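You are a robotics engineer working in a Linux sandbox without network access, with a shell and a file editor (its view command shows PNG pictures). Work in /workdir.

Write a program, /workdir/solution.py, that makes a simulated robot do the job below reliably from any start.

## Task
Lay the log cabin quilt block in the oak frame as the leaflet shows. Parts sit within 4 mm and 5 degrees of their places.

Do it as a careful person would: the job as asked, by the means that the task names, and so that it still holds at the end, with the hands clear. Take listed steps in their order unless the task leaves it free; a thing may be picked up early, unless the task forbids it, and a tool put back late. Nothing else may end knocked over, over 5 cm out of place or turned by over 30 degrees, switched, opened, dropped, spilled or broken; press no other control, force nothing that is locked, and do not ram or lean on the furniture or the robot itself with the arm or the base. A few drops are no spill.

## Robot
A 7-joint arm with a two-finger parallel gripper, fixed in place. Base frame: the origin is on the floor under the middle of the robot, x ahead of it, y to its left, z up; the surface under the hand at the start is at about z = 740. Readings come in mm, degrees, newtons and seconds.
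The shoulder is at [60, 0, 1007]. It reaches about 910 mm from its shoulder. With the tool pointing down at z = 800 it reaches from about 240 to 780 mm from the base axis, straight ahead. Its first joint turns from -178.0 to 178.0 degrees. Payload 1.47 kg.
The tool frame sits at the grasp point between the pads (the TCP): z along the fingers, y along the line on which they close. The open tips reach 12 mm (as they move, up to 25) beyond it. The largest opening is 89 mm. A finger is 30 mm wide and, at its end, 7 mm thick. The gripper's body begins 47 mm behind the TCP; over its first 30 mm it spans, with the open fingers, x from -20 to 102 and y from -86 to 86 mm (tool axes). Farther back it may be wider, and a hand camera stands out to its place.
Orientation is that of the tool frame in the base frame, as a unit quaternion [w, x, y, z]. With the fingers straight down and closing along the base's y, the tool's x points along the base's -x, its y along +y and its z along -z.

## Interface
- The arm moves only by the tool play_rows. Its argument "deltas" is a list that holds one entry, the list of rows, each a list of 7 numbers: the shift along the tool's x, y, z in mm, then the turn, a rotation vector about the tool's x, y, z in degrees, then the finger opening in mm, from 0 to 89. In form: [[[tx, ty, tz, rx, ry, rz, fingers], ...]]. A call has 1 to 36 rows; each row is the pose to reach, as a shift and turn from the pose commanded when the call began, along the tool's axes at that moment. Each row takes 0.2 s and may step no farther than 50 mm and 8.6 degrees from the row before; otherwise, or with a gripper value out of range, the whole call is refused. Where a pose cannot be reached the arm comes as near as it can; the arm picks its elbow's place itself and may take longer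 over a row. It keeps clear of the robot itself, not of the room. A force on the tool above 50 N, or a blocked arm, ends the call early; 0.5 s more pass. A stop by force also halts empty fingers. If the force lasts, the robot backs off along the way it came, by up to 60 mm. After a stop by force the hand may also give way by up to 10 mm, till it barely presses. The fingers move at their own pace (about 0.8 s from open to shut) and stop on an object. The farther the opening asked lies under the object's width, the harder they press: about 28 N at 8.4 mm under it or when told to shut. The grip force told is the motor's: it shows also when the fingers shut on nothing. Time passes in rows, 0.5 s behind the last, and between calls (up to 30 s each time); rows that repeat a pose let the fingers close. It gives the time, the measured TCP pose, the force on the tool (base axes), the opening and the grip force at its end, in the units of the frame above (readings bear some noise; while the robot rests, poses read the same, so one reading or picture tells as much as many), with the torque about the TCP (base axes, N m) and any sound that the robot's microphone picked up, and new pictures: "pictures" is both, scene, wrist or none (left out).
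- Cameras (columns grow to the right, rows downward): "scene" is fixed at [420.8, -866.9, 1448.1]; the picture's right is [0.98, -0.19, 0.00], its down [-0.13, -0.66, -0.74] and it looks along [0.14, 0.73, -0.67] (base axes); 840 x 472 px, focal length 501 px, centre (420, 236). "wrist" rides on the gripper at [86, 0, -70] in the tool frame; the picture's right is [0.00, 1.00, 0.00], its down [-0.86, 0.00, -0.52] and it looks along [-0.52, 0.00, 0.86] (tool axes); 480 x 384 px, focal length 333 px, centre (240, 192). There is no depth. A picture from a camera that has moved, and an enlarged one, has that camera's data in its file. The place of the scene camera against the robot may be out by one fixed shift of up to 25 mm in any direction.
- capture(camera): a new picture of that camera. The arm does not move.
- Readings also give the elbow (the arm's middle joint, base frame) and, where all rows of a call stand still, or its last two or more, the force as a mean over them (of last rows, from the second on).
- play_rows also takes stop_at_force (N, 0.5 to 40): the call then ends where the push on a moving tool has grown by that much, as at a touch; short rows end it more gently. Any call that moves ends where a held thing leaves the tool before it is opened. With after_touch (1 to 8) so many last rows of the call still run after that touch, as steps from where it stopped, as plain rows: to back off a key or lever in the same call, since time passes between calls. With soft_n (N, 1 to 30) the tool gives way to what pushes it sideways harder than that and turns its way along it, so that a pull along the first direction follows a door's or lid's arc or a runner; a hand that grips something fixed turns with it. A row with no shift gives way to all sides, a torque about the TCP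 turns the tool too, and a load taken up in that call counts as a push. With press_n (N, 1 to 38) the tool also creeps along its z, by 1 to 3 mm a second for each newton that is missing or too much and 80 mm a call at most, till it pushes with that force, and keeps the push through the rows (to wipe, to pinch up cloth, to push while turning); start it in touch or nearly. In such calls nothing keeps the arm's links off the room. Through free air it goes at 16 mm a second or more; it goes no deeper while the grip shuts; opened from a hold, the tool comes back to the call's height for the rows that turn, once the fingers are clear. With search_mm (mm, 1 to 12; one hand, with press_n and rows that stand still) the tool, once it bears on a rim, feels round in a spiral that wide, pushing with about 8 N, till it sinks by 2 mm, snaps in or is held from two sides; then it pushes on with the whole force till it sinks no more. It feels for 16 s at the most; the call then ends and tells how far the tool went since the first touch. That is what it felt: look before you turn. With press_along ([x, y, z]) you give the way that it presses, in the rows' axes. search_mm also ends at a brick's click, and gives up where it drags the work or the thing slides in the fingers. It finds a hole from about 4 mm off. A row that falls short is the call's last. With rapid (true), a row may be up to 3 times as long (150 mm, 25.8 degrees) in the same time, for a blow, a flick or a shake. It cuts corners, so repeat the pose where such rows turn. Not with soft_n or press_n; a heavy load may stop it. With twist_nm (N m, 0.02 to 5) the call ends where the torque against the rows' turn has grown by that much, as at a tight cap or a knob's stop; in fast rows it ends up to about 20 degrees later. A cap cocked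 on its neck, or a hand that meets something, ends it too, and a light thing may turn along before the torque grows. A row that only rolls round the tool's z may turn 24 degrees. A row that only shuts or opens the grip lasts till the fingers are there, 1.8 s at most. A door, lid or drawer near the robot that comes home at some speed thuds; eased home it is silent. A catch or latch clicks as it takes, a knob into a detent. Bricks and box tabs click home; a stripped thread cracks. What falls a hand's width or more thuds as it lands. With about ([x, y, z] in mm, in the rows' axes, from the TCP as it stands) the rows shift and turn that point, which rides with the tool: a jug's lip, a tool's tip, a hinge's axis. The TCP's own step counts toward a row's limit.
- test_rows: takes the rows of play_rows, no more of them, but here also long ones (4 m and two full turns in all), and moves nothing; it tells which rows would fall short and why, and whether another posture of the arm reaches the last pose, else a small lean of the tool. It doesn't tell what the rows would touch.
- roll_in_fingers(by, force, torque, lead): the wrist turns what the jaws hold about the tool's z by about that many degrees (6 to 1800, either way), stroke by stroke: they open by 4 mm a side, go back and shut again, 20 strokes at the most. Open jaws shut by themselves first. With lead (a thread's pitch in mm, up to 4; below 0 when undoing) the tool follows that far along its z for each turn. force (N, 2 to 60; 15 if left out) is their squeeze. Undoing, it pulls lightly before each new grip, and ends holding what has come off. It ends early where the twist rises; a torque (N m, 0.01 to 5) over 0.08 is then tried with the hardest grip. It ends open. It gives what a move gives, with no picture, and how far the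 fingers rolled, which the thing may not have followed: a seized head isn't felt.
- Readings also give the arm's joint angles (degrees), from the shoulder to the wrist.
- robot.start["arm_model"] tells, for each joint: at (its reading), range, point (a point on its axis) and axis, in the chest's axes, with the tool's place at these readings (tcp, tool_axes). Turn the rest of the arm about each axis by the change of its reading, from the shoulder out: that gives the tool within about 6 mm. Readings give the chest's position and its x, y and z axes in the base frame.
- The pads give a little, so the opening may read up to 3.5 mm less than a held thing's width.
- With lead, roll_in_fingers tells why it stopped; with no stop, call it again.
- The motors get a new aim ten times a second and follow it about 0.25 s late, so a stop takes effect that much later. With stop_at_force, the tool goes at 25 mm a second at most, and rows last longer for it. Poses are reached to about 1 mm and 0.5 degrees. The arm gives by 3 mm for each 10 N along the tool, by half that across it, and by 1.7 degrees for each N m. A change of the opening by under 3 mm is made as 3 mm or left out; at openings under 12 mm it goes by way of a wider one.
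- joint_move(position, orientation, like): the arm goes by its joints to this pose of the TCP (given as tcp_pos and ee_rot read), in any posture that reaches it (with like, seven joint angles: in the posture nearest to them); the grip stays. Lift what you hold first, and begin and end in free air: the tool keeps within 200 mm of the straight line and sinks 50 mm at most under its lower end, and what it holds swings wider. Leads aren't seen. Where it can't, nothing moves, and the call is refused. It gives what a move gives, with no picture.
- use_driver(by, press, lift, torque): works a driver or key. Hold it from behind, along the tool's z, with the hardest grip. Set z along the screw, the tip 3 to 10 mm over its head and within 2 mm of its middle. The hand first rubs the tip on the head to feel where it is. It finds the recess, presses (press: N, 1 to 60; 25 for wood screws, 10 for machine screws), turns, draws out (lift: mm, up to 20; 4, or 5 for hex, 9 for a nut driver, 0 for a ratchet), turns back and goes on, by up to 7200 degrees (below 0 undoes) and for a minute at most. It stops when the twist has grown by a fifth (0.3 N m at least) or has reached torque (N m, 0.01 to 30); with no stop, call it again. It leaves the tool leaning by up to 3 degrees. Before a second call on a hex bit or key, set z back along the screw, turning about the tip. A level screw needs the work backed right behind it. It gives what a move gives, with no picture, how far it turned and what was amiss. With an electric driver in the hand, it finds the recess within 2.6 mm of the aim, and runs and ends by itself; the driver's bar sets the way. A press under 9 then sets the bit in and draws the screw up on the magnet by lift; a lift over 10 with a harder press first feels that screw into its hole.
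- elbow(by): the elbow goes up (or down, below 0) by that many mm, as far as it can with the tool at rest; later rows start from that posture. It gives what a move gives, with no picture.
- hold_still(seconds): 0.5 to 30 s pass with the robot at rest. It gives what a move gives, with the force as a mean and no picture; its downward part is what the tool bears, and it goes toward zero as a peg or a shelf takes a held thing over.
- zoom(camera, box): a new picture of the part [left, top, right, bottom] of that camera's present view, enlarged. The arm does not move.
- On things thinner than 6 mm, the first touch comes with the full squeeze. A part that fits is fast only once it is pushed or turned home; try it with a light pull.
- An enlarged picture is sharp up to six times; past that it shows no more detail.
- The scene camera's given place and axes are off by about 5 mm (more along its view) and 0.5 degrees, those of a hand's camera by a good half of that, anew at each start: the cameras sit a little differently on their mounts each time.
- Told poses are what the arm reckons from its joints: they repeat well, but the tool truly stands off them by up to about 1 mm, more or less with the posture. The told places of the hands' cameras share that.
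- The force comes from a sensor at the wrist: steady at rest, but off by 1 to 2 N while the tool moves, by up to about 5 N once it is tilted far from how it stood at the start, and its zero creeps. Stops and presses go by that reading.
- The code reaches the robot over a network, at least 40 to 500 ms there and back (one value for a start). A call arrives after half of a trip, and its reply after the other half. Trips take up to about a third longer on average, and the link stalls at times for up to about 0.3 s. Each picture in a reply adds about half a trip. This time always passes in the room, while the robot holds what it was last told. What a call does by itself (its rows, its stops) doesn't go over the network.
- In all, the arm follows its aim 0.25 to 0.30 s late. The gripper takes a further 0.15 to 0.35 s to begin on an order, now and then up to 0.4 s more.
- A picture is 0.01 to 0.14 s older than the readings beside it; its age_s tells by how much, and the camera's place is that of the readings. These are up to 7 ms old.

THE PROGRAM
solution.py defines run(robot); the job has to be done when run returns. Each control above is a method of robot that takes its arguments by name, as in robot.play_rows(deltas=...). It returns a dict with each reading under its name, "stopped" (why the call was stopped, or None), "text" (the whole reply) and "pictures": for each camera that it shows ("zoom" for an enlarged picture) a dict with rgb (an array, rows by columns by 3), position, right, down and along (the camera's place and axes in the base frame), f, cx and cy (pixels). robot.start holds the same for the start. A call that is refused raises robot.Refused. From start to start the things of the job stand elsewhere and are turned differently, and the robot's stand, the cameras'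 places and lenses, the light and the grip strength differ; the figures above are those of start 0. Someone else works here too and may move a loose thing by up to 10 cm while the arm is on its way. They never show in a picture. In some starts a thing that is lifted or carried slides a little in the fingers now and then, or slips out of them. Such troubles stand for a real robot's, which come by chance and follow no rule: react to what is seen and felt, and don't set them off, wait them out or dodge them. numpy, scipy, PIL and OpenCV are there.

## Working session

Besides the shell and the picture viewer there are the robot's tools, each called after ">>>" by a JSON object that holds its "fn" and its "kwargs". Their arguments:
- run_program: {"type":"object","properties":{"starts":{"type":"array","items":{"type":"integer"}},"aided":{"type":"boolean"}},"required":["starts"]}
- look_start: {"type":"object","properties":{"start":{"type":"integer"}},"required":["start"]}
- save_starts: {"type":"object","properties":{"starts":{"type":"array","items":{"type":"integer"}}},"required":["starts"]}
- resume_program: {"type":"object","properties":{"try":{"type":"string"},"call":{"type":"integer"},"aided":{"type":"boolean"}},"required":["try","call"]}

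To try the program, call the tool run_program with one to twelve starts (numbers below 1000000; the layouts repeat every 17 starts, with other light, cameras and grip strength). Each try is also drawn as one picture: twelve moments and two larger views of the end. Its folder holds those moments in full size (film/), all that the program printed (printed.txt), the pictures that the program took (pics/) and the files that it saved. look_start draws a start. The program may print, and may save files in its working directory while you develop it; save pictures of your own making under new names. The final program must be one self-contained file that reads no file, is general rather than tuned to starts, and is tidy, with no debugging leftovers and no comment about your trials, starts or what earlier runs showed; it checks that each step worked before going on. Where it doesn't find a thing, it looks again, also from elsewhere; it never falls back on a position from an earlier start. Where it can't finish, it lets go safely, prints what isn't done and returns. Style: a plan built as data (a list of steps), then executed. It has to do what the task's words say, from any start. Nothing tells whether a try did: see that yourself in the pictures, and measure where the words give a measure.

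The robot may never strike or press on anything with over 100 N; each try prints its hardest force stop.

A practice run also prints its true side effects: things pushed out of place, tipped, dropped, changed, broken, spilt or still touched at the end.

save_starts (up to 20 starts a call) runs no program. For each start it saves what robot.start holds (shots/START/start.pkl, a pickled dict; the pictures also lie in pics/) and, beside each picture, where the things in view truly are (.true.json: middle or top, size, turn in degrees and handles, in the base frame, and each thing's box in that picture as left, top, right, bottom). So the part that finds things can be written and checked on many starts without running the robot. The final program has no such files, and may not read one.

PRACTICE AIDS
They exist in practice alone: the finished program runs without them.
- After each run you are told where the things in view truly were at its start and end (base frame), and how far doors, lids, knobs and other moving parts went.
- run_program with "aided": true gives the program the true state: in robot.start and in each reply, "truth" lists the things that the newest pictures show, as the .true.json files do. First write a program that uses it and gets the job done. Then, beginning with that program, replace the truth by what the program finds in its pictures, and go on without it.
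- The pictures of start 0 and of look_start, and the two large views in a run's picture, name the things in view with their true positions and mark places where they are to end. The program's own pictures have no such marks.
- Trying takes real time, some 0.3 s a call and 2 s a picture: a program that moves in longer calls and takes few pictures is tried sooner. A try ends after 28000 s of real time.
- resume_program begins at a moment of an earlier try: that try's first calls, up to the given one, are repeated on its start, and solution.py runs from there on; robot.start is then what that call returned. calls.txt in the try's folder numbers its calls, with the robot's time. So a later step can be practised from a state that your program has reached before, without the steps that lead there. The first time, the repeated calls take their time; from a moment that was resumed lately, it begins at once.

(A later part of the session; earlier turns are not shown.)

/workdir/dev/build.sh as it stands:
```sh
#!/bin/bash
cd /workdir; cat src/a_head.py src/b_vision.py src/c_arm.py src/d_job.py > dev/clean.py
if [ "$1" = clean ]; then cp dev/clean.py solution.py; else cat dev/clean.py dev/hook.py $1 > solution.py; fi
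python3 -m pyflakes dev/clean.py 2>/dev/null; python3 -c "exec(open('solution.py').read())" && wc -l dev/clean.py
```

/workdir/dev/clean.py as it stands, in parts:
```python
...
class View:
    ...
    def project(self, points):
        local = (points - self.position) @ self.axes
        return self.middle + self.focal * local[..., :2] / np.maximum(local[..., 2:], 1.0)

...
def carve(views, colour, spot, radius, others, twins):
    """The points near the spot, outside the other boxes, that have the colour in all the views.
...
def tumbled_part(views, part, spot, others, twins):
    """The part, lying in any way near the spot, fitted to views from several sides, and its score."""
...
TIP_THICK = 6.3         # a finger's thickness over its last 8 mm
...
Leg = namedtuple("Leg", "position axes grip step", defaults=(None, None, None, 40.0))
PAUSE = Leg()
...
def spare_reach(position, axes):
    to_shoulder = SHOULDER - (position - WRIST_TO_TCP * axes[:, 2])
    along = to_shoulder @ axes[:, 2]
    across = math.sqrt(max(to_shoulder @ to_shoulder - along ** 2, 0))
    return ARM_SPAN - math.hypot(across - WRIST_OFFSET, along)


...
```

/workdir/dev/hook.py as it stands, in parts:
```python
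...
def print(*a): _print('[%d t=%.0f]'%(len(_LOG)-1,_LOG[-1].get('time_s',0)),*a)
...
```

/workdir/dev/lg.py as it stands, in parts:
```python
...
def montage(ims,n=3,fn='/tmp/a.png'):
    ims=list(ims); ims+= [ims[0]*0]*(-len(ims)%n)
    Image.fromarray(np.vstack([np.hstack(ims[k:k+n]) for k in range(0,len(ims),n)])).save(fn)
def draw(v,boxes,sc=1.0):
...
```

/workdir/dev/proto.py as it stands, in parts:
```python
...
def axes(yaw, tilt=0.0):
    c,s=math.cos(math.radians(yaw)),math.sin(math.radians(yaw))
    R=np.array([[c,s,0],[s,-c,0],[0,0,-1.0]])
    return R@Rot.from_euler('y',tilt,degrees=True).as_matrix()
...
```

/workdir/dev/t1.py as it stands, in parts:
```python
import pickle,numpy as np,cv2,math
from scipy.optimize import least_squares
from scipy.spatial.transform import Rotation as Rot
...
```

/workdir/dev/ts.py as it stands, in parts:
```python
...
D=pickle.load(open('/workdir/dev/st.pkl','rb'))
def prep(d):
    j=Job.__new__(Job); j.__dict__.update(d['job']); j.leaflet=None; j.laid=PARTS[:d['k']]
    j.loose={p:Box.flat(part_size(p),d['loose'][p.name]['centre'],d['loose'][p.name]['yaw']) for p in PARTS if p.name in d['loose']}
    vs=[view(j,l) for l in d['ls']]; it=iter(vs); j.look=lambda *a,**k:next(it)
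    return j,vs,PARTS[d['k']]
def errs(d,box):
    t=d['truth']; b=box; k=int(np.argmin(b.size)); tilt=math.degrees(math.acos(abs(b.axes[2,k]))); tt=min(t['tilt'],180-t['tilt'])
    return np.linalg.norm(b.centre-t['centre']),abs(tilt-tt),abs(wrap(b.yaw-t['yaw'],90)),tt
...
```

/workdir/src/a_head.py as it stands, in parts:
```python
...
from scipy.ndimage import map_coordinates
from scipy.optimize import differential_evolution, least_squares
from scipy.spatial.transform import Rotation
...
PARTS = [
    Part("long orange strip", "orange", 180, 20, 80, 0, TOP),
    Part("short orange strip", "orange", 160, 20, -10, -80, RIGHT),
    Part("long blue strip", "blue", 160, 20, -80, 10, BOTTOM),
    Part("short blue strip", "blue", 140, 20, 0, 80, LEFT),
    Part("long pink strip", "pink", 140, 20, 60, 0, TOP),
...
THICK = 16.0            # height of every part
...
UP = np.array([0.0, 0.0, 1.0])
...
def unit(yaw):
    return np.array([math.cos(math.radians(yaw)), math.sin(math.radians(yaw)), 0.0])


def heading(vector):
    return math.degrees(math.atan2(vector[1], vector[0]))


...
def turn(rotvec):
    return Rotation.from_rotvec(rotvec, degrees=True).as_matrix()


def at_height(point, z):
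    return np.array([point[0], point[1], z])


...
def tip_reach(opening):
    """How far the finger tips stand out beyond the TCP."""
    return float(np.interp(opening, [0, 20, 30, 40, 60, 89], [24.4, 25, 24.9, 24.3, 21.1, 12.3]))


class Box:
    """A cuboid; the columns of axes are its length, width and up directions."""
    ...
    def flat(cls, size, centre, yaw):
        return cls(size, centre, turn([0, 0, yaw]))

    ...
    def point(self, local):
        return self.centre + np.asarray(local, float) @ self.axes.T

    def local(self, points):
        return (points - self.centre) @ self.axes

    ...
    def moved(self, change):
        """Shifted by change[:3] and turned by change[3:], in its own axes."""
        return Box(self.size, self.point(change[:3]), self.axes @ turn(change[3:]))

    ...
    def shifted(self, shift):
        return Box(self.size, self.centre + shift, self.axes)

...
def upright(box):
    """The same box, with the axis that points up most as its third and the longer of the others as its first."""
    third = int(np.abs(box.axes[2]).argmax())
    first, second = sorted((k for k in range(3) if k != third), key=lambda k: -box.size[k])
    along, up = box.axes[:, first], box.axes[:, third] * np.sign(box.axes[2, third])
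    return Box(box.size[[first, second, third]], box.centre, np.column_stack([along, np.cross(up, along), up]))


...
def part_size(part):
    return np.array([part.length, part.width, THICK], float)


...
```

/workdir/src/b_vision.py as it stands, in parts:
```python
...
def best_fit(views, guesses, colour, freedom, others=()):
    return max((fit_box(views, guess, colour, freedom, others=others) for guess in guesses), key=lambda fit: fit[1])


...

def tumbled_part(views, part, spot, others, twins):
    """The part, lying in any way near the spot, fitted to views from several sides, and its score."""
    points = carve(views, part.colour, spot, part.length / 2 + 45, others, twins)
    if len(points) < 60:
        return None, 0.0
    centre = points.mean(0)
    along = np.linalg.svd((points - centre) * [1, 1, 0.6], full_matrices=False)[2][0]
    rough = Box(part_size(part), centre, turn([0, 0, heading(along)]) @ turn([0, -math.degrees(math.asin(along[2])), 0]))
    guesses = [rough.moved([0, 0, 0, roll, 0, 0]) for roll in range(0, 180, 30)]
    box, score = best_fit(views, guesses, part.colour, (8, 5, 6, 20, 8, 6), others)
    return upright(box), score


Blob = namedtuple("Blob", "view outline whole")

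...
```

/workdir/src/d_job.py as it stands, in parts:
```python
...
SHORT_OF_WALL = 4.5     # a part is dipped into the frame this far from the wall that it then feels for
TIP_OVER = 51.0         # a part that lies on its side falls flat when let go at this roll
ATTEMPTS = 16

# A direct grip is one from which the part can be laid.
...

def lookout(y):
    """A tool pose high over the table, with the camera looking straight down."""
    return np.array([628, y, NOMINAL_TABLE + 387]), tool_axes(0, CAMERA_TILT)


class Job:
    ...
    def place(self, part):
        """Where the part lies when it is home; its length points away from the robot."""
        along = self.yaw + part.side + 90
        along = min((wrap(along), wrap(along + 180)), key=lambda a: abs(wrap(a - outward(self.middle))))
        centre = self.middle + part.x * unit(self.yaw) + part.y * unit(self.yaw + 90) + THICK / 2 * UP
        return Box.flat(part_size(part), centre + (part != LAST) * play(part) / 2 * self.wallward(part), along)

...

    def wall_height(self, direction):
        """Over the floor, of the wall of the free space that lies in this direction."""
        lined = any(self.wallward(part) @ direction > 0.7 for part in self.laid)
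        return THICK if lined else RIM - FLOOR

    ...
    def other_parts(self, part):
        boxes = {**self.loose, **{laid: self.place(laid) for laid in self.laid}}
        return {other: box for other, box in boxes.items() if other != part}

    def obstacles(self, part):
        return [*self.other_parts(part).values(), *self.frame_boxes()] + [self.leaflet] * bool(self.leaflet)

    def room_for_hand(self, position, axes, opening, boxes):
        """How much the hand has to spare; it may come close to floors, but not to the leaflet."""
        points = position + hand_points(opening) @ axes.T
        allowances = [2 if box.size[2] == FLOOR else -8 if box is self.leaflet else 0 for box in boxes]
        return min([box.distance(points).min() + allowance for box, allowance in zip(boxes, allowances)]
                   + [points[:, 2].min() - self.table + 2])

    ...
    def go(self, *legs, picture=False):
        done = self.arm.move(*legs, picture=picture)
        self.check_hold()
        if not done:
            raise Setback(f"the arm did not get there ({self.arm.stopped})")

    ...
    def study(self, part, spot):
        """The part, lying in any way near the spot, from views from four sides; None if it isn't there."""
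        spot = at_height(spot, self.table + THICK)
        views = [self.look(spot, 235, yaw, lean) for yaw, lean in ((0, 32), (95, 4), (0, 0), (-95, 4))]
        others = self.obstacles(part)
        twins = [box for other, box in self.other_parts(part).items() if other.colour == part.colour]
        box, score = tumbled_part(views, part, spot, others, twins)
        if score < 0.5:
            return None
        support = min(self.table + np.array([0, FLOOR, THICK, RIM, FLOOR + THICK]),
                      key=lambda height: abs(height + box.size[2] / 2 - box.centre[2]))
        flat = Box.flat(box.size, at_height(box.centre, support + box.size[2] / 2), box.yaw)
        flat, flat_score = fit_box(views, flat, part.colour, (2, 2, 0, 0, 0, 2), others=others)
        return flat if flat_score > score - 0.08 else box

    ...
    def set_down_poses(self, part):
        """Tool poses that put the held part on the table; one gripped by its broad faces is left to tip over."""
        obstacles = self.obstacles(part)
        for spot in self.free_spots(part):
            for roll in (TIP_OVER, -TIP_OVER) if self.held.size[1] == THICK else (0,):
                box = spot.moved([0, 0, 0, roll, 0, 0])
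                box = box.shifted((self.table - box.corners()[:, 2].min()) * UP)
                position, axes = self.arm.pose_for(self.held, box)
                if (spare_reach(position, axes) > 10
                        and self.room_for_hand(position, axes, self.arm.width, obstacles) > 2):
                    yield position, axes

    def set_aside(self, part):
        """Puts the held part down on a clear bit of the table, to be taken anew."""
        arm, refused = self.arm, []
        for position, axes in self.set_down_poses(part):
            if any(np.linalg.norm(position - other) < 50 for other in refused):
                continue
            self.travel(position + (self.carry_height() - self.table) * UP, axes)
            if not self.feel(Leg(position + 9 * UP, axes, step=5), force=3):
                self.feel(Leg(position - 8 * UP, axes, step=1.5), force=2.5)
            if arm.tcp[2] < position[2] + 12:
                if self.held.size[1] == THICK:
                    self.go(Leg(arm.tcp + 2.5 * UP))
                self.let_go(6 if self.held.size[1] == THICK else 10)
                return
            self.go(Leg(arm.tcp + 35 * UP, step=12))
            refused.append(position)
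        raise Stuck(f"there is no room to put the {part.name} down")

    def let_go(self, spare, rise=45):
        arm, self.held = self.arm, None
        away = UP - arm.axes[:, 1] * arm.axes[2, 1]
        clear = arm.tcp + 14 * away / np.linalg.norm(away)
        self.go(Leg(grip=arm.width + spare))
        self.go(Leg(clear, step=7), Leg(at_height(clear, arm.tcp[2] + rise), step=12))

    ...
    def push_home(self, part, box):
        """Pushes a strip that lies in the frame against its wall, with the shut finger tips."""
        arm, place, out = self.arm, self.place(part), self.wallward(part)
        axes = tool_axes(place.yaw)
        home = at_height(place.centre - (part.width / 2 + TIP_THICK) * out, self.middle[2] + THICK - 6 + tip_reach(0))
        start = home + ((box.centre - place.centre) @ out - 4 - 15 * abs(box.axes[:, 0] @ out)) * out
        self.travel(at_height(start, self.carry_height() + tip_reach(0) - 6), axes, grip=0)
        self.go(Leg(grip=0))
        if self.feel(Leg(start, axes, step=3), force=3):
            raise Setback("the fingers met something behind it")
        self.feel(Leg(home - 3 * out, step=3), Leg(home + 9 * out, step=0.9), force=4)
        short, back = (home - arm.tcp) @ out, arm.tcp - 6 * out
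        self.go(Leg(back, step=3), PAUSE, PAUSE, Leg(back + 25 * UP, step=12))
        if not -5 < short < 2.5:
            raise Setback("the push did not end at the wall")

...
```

```bash
cd /workdir; sed -i 's/tilt=math.degrees(math.acos(abs(b.axes\[2,k\])))/tilt=math.degrees(math.acos(min(1,abs(b.axes[2,k]))))/' dev/ts.py; nproc; dev/build.sh; time python3 dev/ts.py; cat dev/mkst.py
```

```text
2
1340 dev/clean.py
8 014_start1 167 short blue strip [609.0, -33.0, 769.0] [99 99 99  8] None
9 014_start1 175 short blue strip [609.0, -33.0, 769.0] [99 99 99  8] None
10 014_start1 189 short blue strip [609.0, -33.0, 769.0] [99 99 99  8] None
18 014_start2 232 long pink strip [624.0, -121.0, 769.0] [99 99 99  8] None
40 014_start2 783 red square [615.0, -153.0, 776.0] [99 99 99  0] None
50 014_start3 356 long green strip [658.0, -116.0, 770.0] [99 99 99 10] None
59 014_start3 641 red square [623.0, -122.0, 776.0] [99 99 99  0] None
60 014_start3 649 red square [623.0, -122.0, 776.0] [99 99 99  0] None
61 014_start3 663 red square [623.0, -122.0, 776.0] [99 99 99  0] None
113 median [1.1 0.  0.3 7. ] p90 [ 1.6  1.3  0.7 90. ] s/each 1.0
# dataset of four-view studies with truth
import sys,re
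exec(open('/workdir/dev/lg.py').read().split("if __name__")[0])
D=[]
for name in sys.argv[1:]:
    L=load(name); j=setup(L); T={}; i=0; k=0; run_=[]
    for i,l in enumerate(L):
        for t in l.get('truth') or []: T[t['name']]=t
        if l['pictures'] and 'study' in l['stack']:
            run_.append(i)
            if len(run_)==4:
                # current part: first one not truly home, or the last home one if confirming
                home=[p.name in T and np.linalg.norm(np.array(T[p.name]['centre'])-j.place(p).centre)<4.5 and T[p.name]['tilt']%180<3 for p in PARTS]
                k=home.index(False) if False in home else 15
                spot=np.mean([view(j,L[m]).on_plane(np.array([239.5,191.5]),j.table+16) for m in run_],0)
                if k==15 or 'confirm' in l['stack'] or np.linalg.norm(np.array(T[PARTS[k].name]['centre'])-spot)>70: k-=1
                if k>=0 and np.linalg.norm(np.array(T[PARTS[k].name]['centre'])-spot)<70:
                    D.append(dict(name=name,i=i,k=k,spot=spot,truth=T[PARTS[k].name],
                      loose={p.name:T[p.name] for p in PARTS[k+1:] if p.name in T},
                      ls=[{q:L[m][q] for q in('tcp_pos','ee_rot','grip_width','pictures')} for m in run_],
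                      job={q:getattr(j,q) for q in('mount','table_chroma','table','middle','yaw')}))
                run_=[]
pickle.dump(D,open('/workdir/dev/st.pkl','wb')); print(len(D))
real	1m50.479s
user	1m55.117s
sys	0m0.736s
```

```bash
cd /workdir; cat > dev/tsv.py <<'E'
import sys
exec(open('/workdir/dev/ts.py').read().split("if __name__=='__main__':\n    sel")[0])
ims=[]
for n in map(int,sys.argv[1:]):
    d=D[n]; j,vs,part=prep(d); spot=at_height(d['spot'],j.table+THICK)
    others=j.obstacles(part); twins=[b for o,b in j.other_parts(part).items() if o.colour==part.colour]
    pts=carve(vs,part.colour,spot,part.length/2+45,others,twins)
    box,score=tumbled_part(vs,part,spot,others,twins)
    t=d['truth']; print(n,part.name,t,len(pts),pts.mean(0).round() if len(pts) else None,box and (box.centre.round(1),round(box.yaw),round(box.lean),box.size),round(score,2))
    for v in vs:
        im=draw(v,[(box,(255,0,0))] if box else [],0.7)
        for p in (v.project(pts[::3])*0.7).astype(int): cv2.circle(im,tuple(p.tolist()),0,(0,255,0))
        ims.append(im)
montage(ims,4)
E
python3 dev/tsv.py 8 18 50 40
```

```text
8 short blue strip {'name': 'short blue strip', 'centre': [609.0, -33.0, 769.0], 'size': [140.0, 20.0, 16.0], 'yaw': -1.0, 'tilt': 8, 'foot_top_z': [752.0, 786.0]} 2147 [617. -33. 769.] (array([617.8, -33.5, 768.1]), -1, 18, array([140.,  16.,  20.])) 0.23
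18 long pink strip {'name': 'long pink strip', 'centre': [624.0, -121.0, 769.0], 'size': [140.0, 20.0, 16.0], 'yaw': -99.0, 'tilt': 8, 'foot_top_z': [752.0, 787.0]} 686 [ 631. -136.  771.] (array([ 633. , -138.7,  768.9]), 80, 21, array([140.,  16.,  20.])) 0.15
50 long green strip {'name': 'long green strip', 'centre': [658.0, -116.0, 770.0], 'size': [120.0, 20.0, 16.0], 'yaw': -90.0, 'tilt': 10, 'foot_top_z': [752.0, 788.0]} 33 [ 645. -147.  779.] None 0.0
40 red square {'name': 'red square', 'centre': [615.0, -153.0, 776.0], 'size': [40.0, 40.0, 16.0], 'yaw': 19.0, 'tilt': 0, 'foot_top_z': [768.0, 784.0]} 1300 [ 614. -152.  782.] (array([ 613.2, -151.9,  779.6]), -4, 29, array([40., 40., 16.])) 0.32
```

View /tmp/a.png

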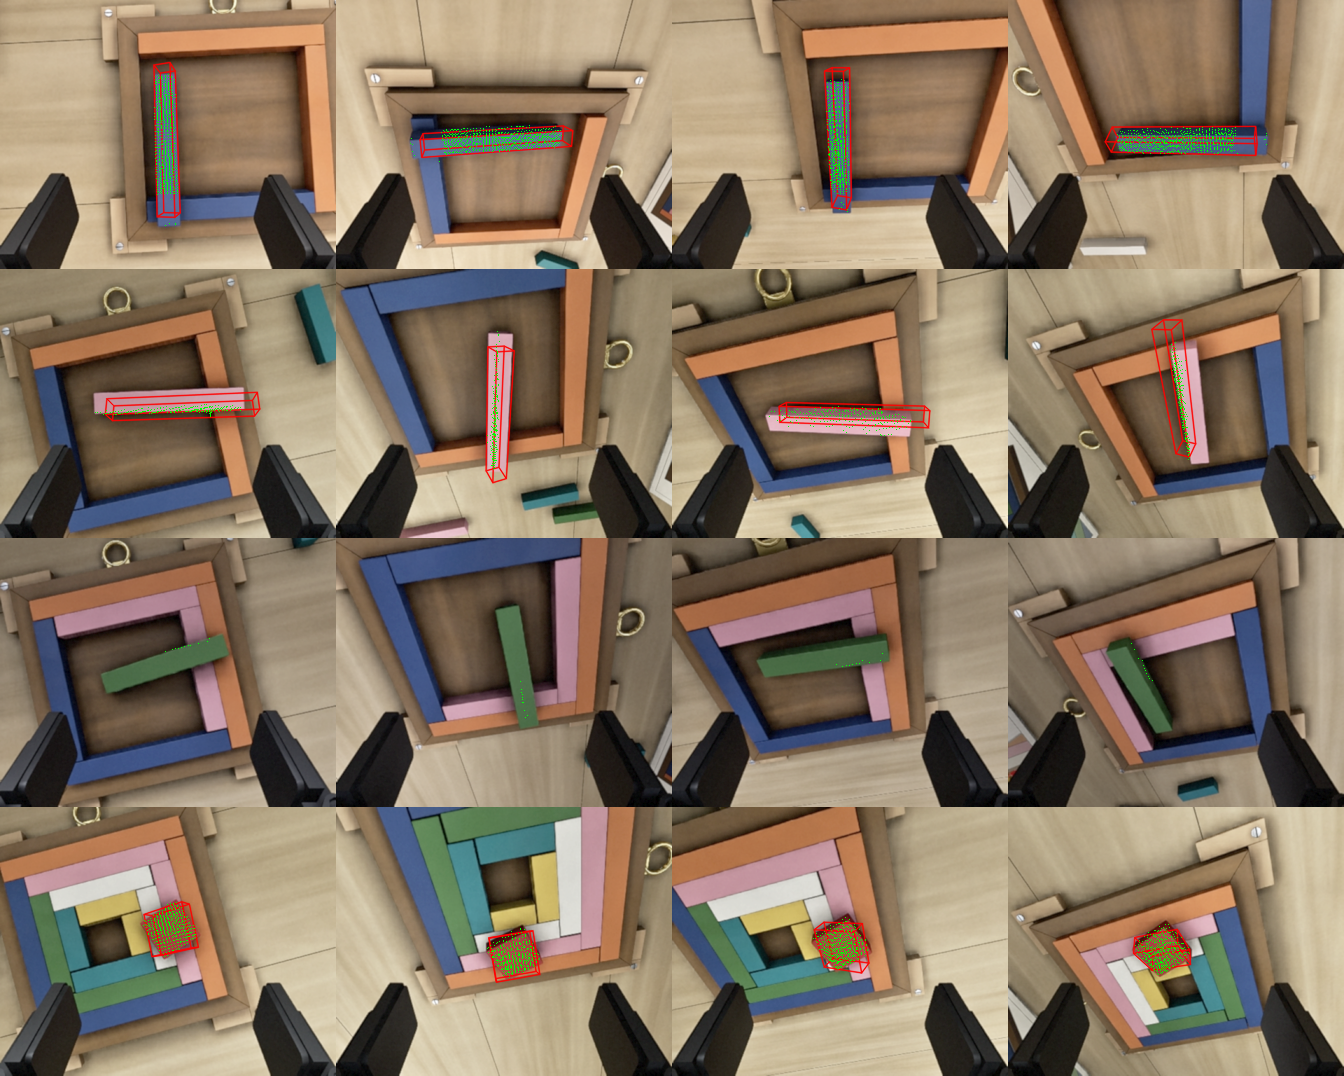

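```bash
cd /workdir; python3 - <<'E'
import re
s=open('src/b_vision.py').read()
old=s[s.index("    rough = Box(part_size(part), centre, turn([0, 0, heading(along)])"):s.index("Blob = namedtuple")]
new='''    level = Box.flat(part_size(part), centre, heading(along))
    pitched = level.moved([0, 0, 0, 0, -math.degrees(math.asin(along[2])), 0])
    yaws = (0, -22, 22, 45) if part.length <= 40 else (0,)
    shifts = (0,) if part.length <= 40 else (0, -8, 8, -16, 16)
    rounds = ([pitched.moved([0, 0, 0, roll, 0, 0]) for roll in range(0, 180, 30)],
              [box.shifted(-3 * UP).moved([shift, 0, 0, 0, 0, yaw]).moved([0, 0, 0, roll, 0, 0])
               for box in (level, pitched) for shift in shifts for yaw in yaws for roll in (0, 30, 90, 150)])
    best = (None, 0.0)
    for guesses in rounds:
        fit = best_fit(views, guesses, part.colour, (8, 5, 6, 20, 8, 6), others)
        if fit[1] > best[1]:
            best = (upright(fit[0]), fit[1])
        if best[1] > 0.8:
            break
    return best


'''
s=s.replace(old,new)
open('src/b_vision.py','w').write(s)
E
dev/build.sh; time python3 dev/tsv.py 8 9 40 59 60
```

```text
1351 dev/clean.py
8 short blue strip {'name': 'short blue strip', 'centre': [609.0, -33.0, 769.0], 'size': [140.0, 20.0, 16.0], 'yaw': -1.0, 'tilt': 8, 'foot_top_z': [752.0, 786.0]} 2147 [617. -33. 769.] (array([608.9, -32.8, 768.3]), -1, 8, array([140.,  20.,  16.])) 1.0
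9 short blue strip {'name': 'short blue strip', 'centre': [609.0, -33.0, 769.0], 'size': [140.0, 20.0, 16.0], 'yaw': -1.0, 'tilt': 8, 'foot_top_z': [752.0, 786.0]} 2144 [618. -33. 769.] (array([608.9, -32.7, 768.6]), -1, 8, array([140.,  20.,  16.])) 0.99
40 red square {'name': 'red square', 'centre': [615.0, -153.0, 776.0], 'size': [40.0, 40.0, 16.0], 'yaw': 19.0, 'tilt': 0, 'foot_top_z': [768.0, 784.0]} 1300 [ 614. -152.  782.] (array([ 614.4, -152. ,  775.8]), 19, 0, array([40., 40., 16.])) 0.99
59 red square {'name': 'red square', 'centre': [623.0, -122.0, 776.0], 'size': [40.0, 40.0, 16.0], 'yaw': -15.0, 'tilt': 0, 'foot_top_z': [768.0, 784.0]} 1360 [ 624. -120.  780.] (array([ 623.8, -121.6,  775.5]), -105, 1, array([40., 40., 16.])) 0.87
60 red square {'name': 'red square', 'centre': [623.0, -122.0, 776.0], 'size': [40.0, 40.0, 16.0], 'yaw': -15.0, 'tilt': 0, 'foot_top_z': [768.0, 784.0]} 1370 [ 624. -121.  781.] (array([ 623.5, -121.8,  775.4]), -15, 1, array([40., 40., 16.])) 1.0
real	0m26.531s
user	0m26.734s
sys	0m0.340s
```

```bash
cd /workdir; python3 dev/lg.py 014_start5 626 642 "red"; echo; python3 dev/lg.py 014_start4 693 709 "red"; echo; python3 dev/lg.py 014_start3 46 70 "long orange"
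```

```text
626 set_aside/feel 12  453.4 -83.0 777.2 -11.9 17.9 0.1 F -0.3 -0.5 -1.1 w 39.6 TOUCH
627 let_go/go 1  453.4 -82.9 777.2 -11.9 17.9 0.1 F -0.2 -0.4 -1.1 w 49.6 
628 let_go/go 6  453.5 -82.9 821.6 -11.9 17.9 0.1 F -0.3 -0.3 -1.1 w 49.6 
629 unwind/go 1  453.7 -83.0 861.1 -11.9 18.0 0.1 F -0.6 -0.5 -1.1 w 49.6 
630 lay/unwind 4  530.3 -98.9 1000.4 -11.9 17.8 0.1 F -0.6 -0.3 -1.4 w 49.6 
631 lay/unwind joint_move  530.1 -98.5 1000.7 -11.9 -0.1 0.1 F -0.4 -0.2 -1.0 w 49.6 
632 travel/go 4 P 452.1 -83.1 905.9 -12.0 20.1 -0.2 F -0.2 -0.1 -1.0 w 88.8  461.0 -85.0 748.0 -12.0 0
633 travel/go 12  619.4 -89.1 800.3 -89.8 -0.0 -0.2 F -0.4 -0.4 -0.9 w 0.0 
634 push_home/go 1  619.3 -89.0 800.7 -89.7 -0.0 -0.2 F -0.4 -0.2 -1.0 w 0.0 
635 push_home/feel 5  618.6 -88.8 786.4 -90.2 -0.1 -0.1 F -0.6 -0.3 -0.9 w 0.0 
636 push_home/feel 18  605.0 -89.1 788.3 -90.2 -0.0 0.2 F 1.3 0.0 -1.3 w 0.0 TOUCH
637 push_home/go 8  610.5 -89.2 812.2 -90.2 -0.0 0.2 F -0.3 -0.3 -1.2 w 0.0 
638 travel/go 13  630.3 -88.2 801.0 -0.2 0.1 -0.1 F -0.3 -0.1 -1.0 w 0.0 
639 push_home/go 1  630.2 -88.2 800.7 -0.1 0.0 -0.1 F -0.2 -0.3 -1.1 w 0.0 
640 push_home/feel 5  630.4 -88.4 792.6 -0.2 0.0 -0.1 F -0.7 -0.4 -0.5 w 0.0 TOUCH
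641 back_off/go 3  630.2 -88.5 814.2 -0.1 0.1 -0.1 F -0.3 -0.2 -1.1 w 0.0 

693 let_go/go 6  461.9 -115.4 814.1 -16.0 0.1 0.1 F -0.8 0.6 -0.6 w 29.6 
694 travel/go 4 P 464.8 -116.2 906.6 -15.9 20.1 -0.3 F -0.9 1.0 -0.2 w 88.9  455.0 -366.0 748.0 -14.0 0
695 travel/go 5  619.5 -109.9 799.8 0.3 0.0 0.1 F -0.9 0.4 -0.1 w 0.0 
696 push_home/go 1  619.1 -109.8 800.6 0.2 0.3 0.1 F -0.9 1.0 -0.5 w 0.0 
697 push_home/feel 5  618.9 -110.8 786.6 0.2 -0.2 0.3 F -0.8 0.7 -0.3 w 0.0 
698 push_home/feel 18  619.7 -124.4 786.6 0.2 -0.1 0.5 F -0.7 2.0 -0.4 w 0.0 TOUCH
699 push_home/go 8  619.2 -118.2 812.2 0.2 -0.1 0.3 F -0.7 0.5 -0.5 w 0.0 
700 travel/go 13  618.0 -90.8 799.3 -89.6 -0.0 0.0 F -1.1 0.3 -0.3 w 0.0 
701 push_home/go 1  618.1 -90.6 799.4 -89.4 -0.0 0.0 F -1.0 0.5 -0.4 w 0.0 
702 push_home/feel 5  618.3 -89.3 787.1 -89.9 -0.0 -0.2 F -0.8 0.4 -0.5 w 0.0 
703 push_home/feel 18  604.3 -90.0 786.4 -89.9 0.0 0.2 F 1.1 0.1 -0.7 w 0.0 TOUCH
704 push_home/go 7  609.9 -89.9 810.9 -89.9 0.0 0.2 F -1.0 0.4 -0.7 w 0.0 
705 travel/go 13  629.3 -88.9 801.0 0.5 -0.5 -0.3 F -0.6 0.9 -0.6 w 0.0 
706 push_home/go 1  629.2 -89.3 801.3 0.3 -0.3 -0.3 F -0.7 0.5 -0.6 w 0.0 
707 push_home/feel 5  628.7 -89.0 792.3 0.2 -0.2 0.1 F -0.6 0.3 0.1 w 0.0 TOUCH
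708 back_off/go 3  629.0 -88.9 814.0 0.2 -0.2 0.1 F -1.0 0.8 -0.9 w 0.0 

46 travel/go 4 P 491.7 91.5 906.4 11.8 19.6 0.4 F 0.2 -0.1 -0.1 w 88.8  501.0 94.0 748.0 12.0 0
47 travel/go 4 P 524.2 98.3 830.9 11.9 -0.1 0.0 F -0.1 -0.2 0.5 w 70.0  501.0 94.0 748.0 12.0 0
48 pick/go 4  523.8 99.3 795.3 12.0 -0.1 -0.1 F 0.0 -0.3 -0.1 w 34.0 
49 pick/feel 7  525.6 98.4 769.1 11.9 -0.1 -0.1 F 0.0 -0.4 0.1 w 34.0 
50 pick/go 3 P 525.5 98.6 769.2 12.0 -0.0 -0.1 F 0.1 -0.5 0.0 w 20.0  430.0 77.0 748.0 13.0 0
51 pick/go 1  525.3 98.6 769.2 12.0 -0.0 -0.1 F -0.1 -0.3 0.0 w 33.6 
52 back_off/go 5  525.1 98.9 813.9 12.0 -0.0 -0.1 F 0.2 -0.3 0.0 w 33.6 
53 travel/go 4 P 492.8 92.5 906.3 11.8 20.2 0.1 F 0.2 -0.1 0.0 w 88.8  430.0 77.0 748.0 13.0 0
54 travel/go 4 P 392.2 69.3 885.8 11.9 32.1 -0.2 F 0.5 -0.1 0.2 w 88.8  430.0 77.0 748.0 13.0 0
55 travel/go 16 P 411.8 109.4 887.6 106.7 -0.0 -4.0 F 0.2 -0.2 0.0 w 88.8  430.0 77.0 748.0 13.0 0
56 travel/go 15 P 464.8 85.0 887.3 12.0 -0.0 -0.3 F -0.1 -0.1 0.0 w 88.8  430.0 77.0 748.0 13.0 0
57 travel/go 15 P 425.7 41.2 886.8 -83.3 -0.3 4.2 F 0.0 -0.1 -0.4 w 88.8  430.0 77.0 748.0 13.0 0
58 travel/go 16 P 427.6 100.0 831.2 13.2 -0.1 -15.5 F 0.1 -0.3 -0.1 w 70.0  430.0 77.0 748.0 13.0 0
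59 pick/go 4  430.4 90.9 798.3 13.3 -0.1 -15.5 F 0.0 -0.4 0.0 w 30.0 
60 pick/feel 7  432.5 85.2 773.3 13.2 -0.1 -15.5 F 0.1 -0.3 -0.1 w 30.0 
61 pick/go 2  432.4 85.5 773.4 13.3 0.2 -15.9 F 0.1 -0.3 -0.1 w 20.9 
62 pick/go 1  432.4 85.5 773.4 13.3 0.2 -15.9 F 0.0 -0.2 -0.2 w 29.5 
63 back_off/go 5  432.1 85.2 814.6 13.3 0.2 -15.9 F 0.0 0.0 -0.1 w 29.5 
64 travel/go 5 P 422.4 75.8 905.3 11.7 19.7 -0.2 F 0.1 -0.1 -0.1 w 88.8  430.0 79.0 748.0 13.0 0
65 travel/go 3 P 392.5 71.1 886.6 12.2 32.0 0.2 F 0.3 -0.1 0.1 w 88.8  430.0 79.0 748.0 13.0 0
66 travel/go 16 P 411.8 111.4 887.0 106.9 -0.3 -4.0 F 0.1 -0.1 -0.1 w 88.8  430.0 79.0 748.0 13.0 0
67 travel/go 15 P 465.1 86.4 887.8 11.9 -0.1 0.0 F -0.4 -0.1 0.0 w 88.8  430.0 79.0 748.0 13.0 0
68 travel/go 15 P 425.2 43.4 886.9 -82.7 -0.3 4.2 F -0.2 -0.1 0.0 w 88.8  430.0 79.0 748.0 13.0 0
69 travel/go 15 P 452.1 84.5 830.7 13.1 0.0 0.1 F -0.1 -0.3 0.2 w 70.0  430.0 79.0 748.0 13.0 0
```

```bash
cd /workdir; python3 - <<'E'
s=open('src/b_vision.py').read()
s=s.replace('''def tumbled_part(views, part, spot, others, twins):
    """The part, lying in any way near the spot, fitted to views from several sides, and its score."""''','''def tumbled_part(views, part, spot, others, twins, likely):
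    """The part, lying in any way near the spot, fitted to views from several sides, and its score.

    likely: boxes to try along with those that the views suggest.
    """''')
s=s.replace('''    rounds = ([pitched.moved([0, 0, 0, roll, 0, 0]) for roll in range(0, 180, 30)],''','''    rounds = ([*likely, *(pitched.moved([0, 0, 0, roll, 0, 0]) for roll in range(0, 180, 30))],''')
open('src/b_vision.py','w').write(s)
s=open('src/a_head.py').read()
s=s.replace("from scipy.optimize import differential_evolution, least_squares","from scipy.optimize import least_squares")
open('src/a_head.py','w').write(s)
s=open('src/d_job.py').read()
s=s.replace('''        box, score = tumbled_part(views, part, spot, others, twins)
''','''        box, score = tumbled_part(views, part, spot, others, twins, [self.loose[part]] if part in self.loose else [])
''')
s=s.replace('''TIP_OVER = 51.0         # a part that lies on its side falls flat when let go at this roll
''','''TIP_OVER = 51.0         # a part that lies on its side falls flat when let go at this roll
DRAW_OFF = 22.0         # and the fingers then move this far sideways from under it
''')
s=s.replace('''def lookout(y):''','''def draw_off(axes):
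    """The level move that takes the fingers of a rolled hand away from what they held."""
    return -DRAW_OFF * unit(heading(axes[:, 1] * axes[2, 1]))


def lookout(y):''')
old=s[s.index("                if (spare_reach(position, axes) > 10\n"):s.index("    def set_aside")]
s=s.replace(old,'''                if all(spare_reach(stop, axes) > 10 and self.room_for_hand(stop, axes, self.arm.width, obstacles) > 2
                       for stop in (position, position + bool(roll) * draw_off(axes))):
                    yield position, axes

''')
s=s.replace('''                if self.held.size[1] == THICK:
                    self.go(Leg(arm.tcp + 2.5 * UP))
                self.let_go(6 if self.held.size[1] == THICK else 10)
                return
''','''                if self.held.size[1] == THICK:
                    self.tip_over()
                else:
                    self.let_go(10)
                return
''')
s=s.replace('''    def let_go(self, spare, rise=45):''','''    def tip_over(self):
        arm, self.held = self.arm, None
        clear = arm.tcp + 2.5 * UP + draw_off(arm.axes)
        self.go(Leg(arm.tcp + 2.5 * UP), Leg(grip=arm.width + 6))
        self.go(Leg(clear, step=3), PAUSE, Leg(clear + 45 * UP, step=12))

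    def let_go(self, spare, rise=45):''')
s=s.replace('''    def wall_height(self, direction):''','''    def free_middle(self):
        """The middle of the space in the frame that is still to be filled."""
        left = [part for part in PARTS if part not in self.laid]
        return np.average([self.place(p).centre for p in left], 0, [p.length * p.width for p in left])

    def wall_height(self, direction):''')
s=s.replace('''        home = at_height(place.centre - (part.width / 2 + TIP_THICK) * out, self.middle[2] + THICK - 6 + tip_reach(0))
''','''        behind = place.point([place.local(self.free_middle())[0], 0, 0]) - (part.width / 2 + TIP_THICK) * out
        home = at_height(behind, self.middle[2] + THICK - 6 + tip_reach(0))
''')
open('src/d_job.py','w').write(s)
E
sed -i 's/^SEED=0;/SEED=1;/' dev/drops.py; dev/build.sh dev/drops.py; sed -i 's/box,score=tumbled_part(vs,part,spot,others,twins)/box,score=tumbled_part(vs,part,spot,others,twins,[])/' dev/tsv.py; python3 dev/ts.py 0 1 2 3 8 40
```

```text
1373 dev/clean.py
0 013_start0 21 long orange strip [797.0, 105.0, 748.0] [1.  0.  0.1 0. ] 0.0
1 013_start6 114 long pink strip [614.0, -295.0, 750.0] [ 0.9  0.   0.6 90. ] 0.0
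2 013_start6 209 short green strip [570.0, 323.0, 748.0] [0.5 0.  0.6 0. ] 0.0
3 013_start6 397 red square [619.0, -89.0, 760.0] [0.9 0.  0.6 0. ] 0.0
8 014_start1 167 short blue strip [609.0, -33.0, 769.0] [0.7 0.3 0.1 8. ] 7.7
40 014_start2 783 red square [615.0, -153.0, 776.0] [1.2 0.  0.4 0. ] 0.0
6 median [0.9 0.  0.5 0. ] p90 [ 1.1  0.2  0.6 49. ] s/each 2.3
```

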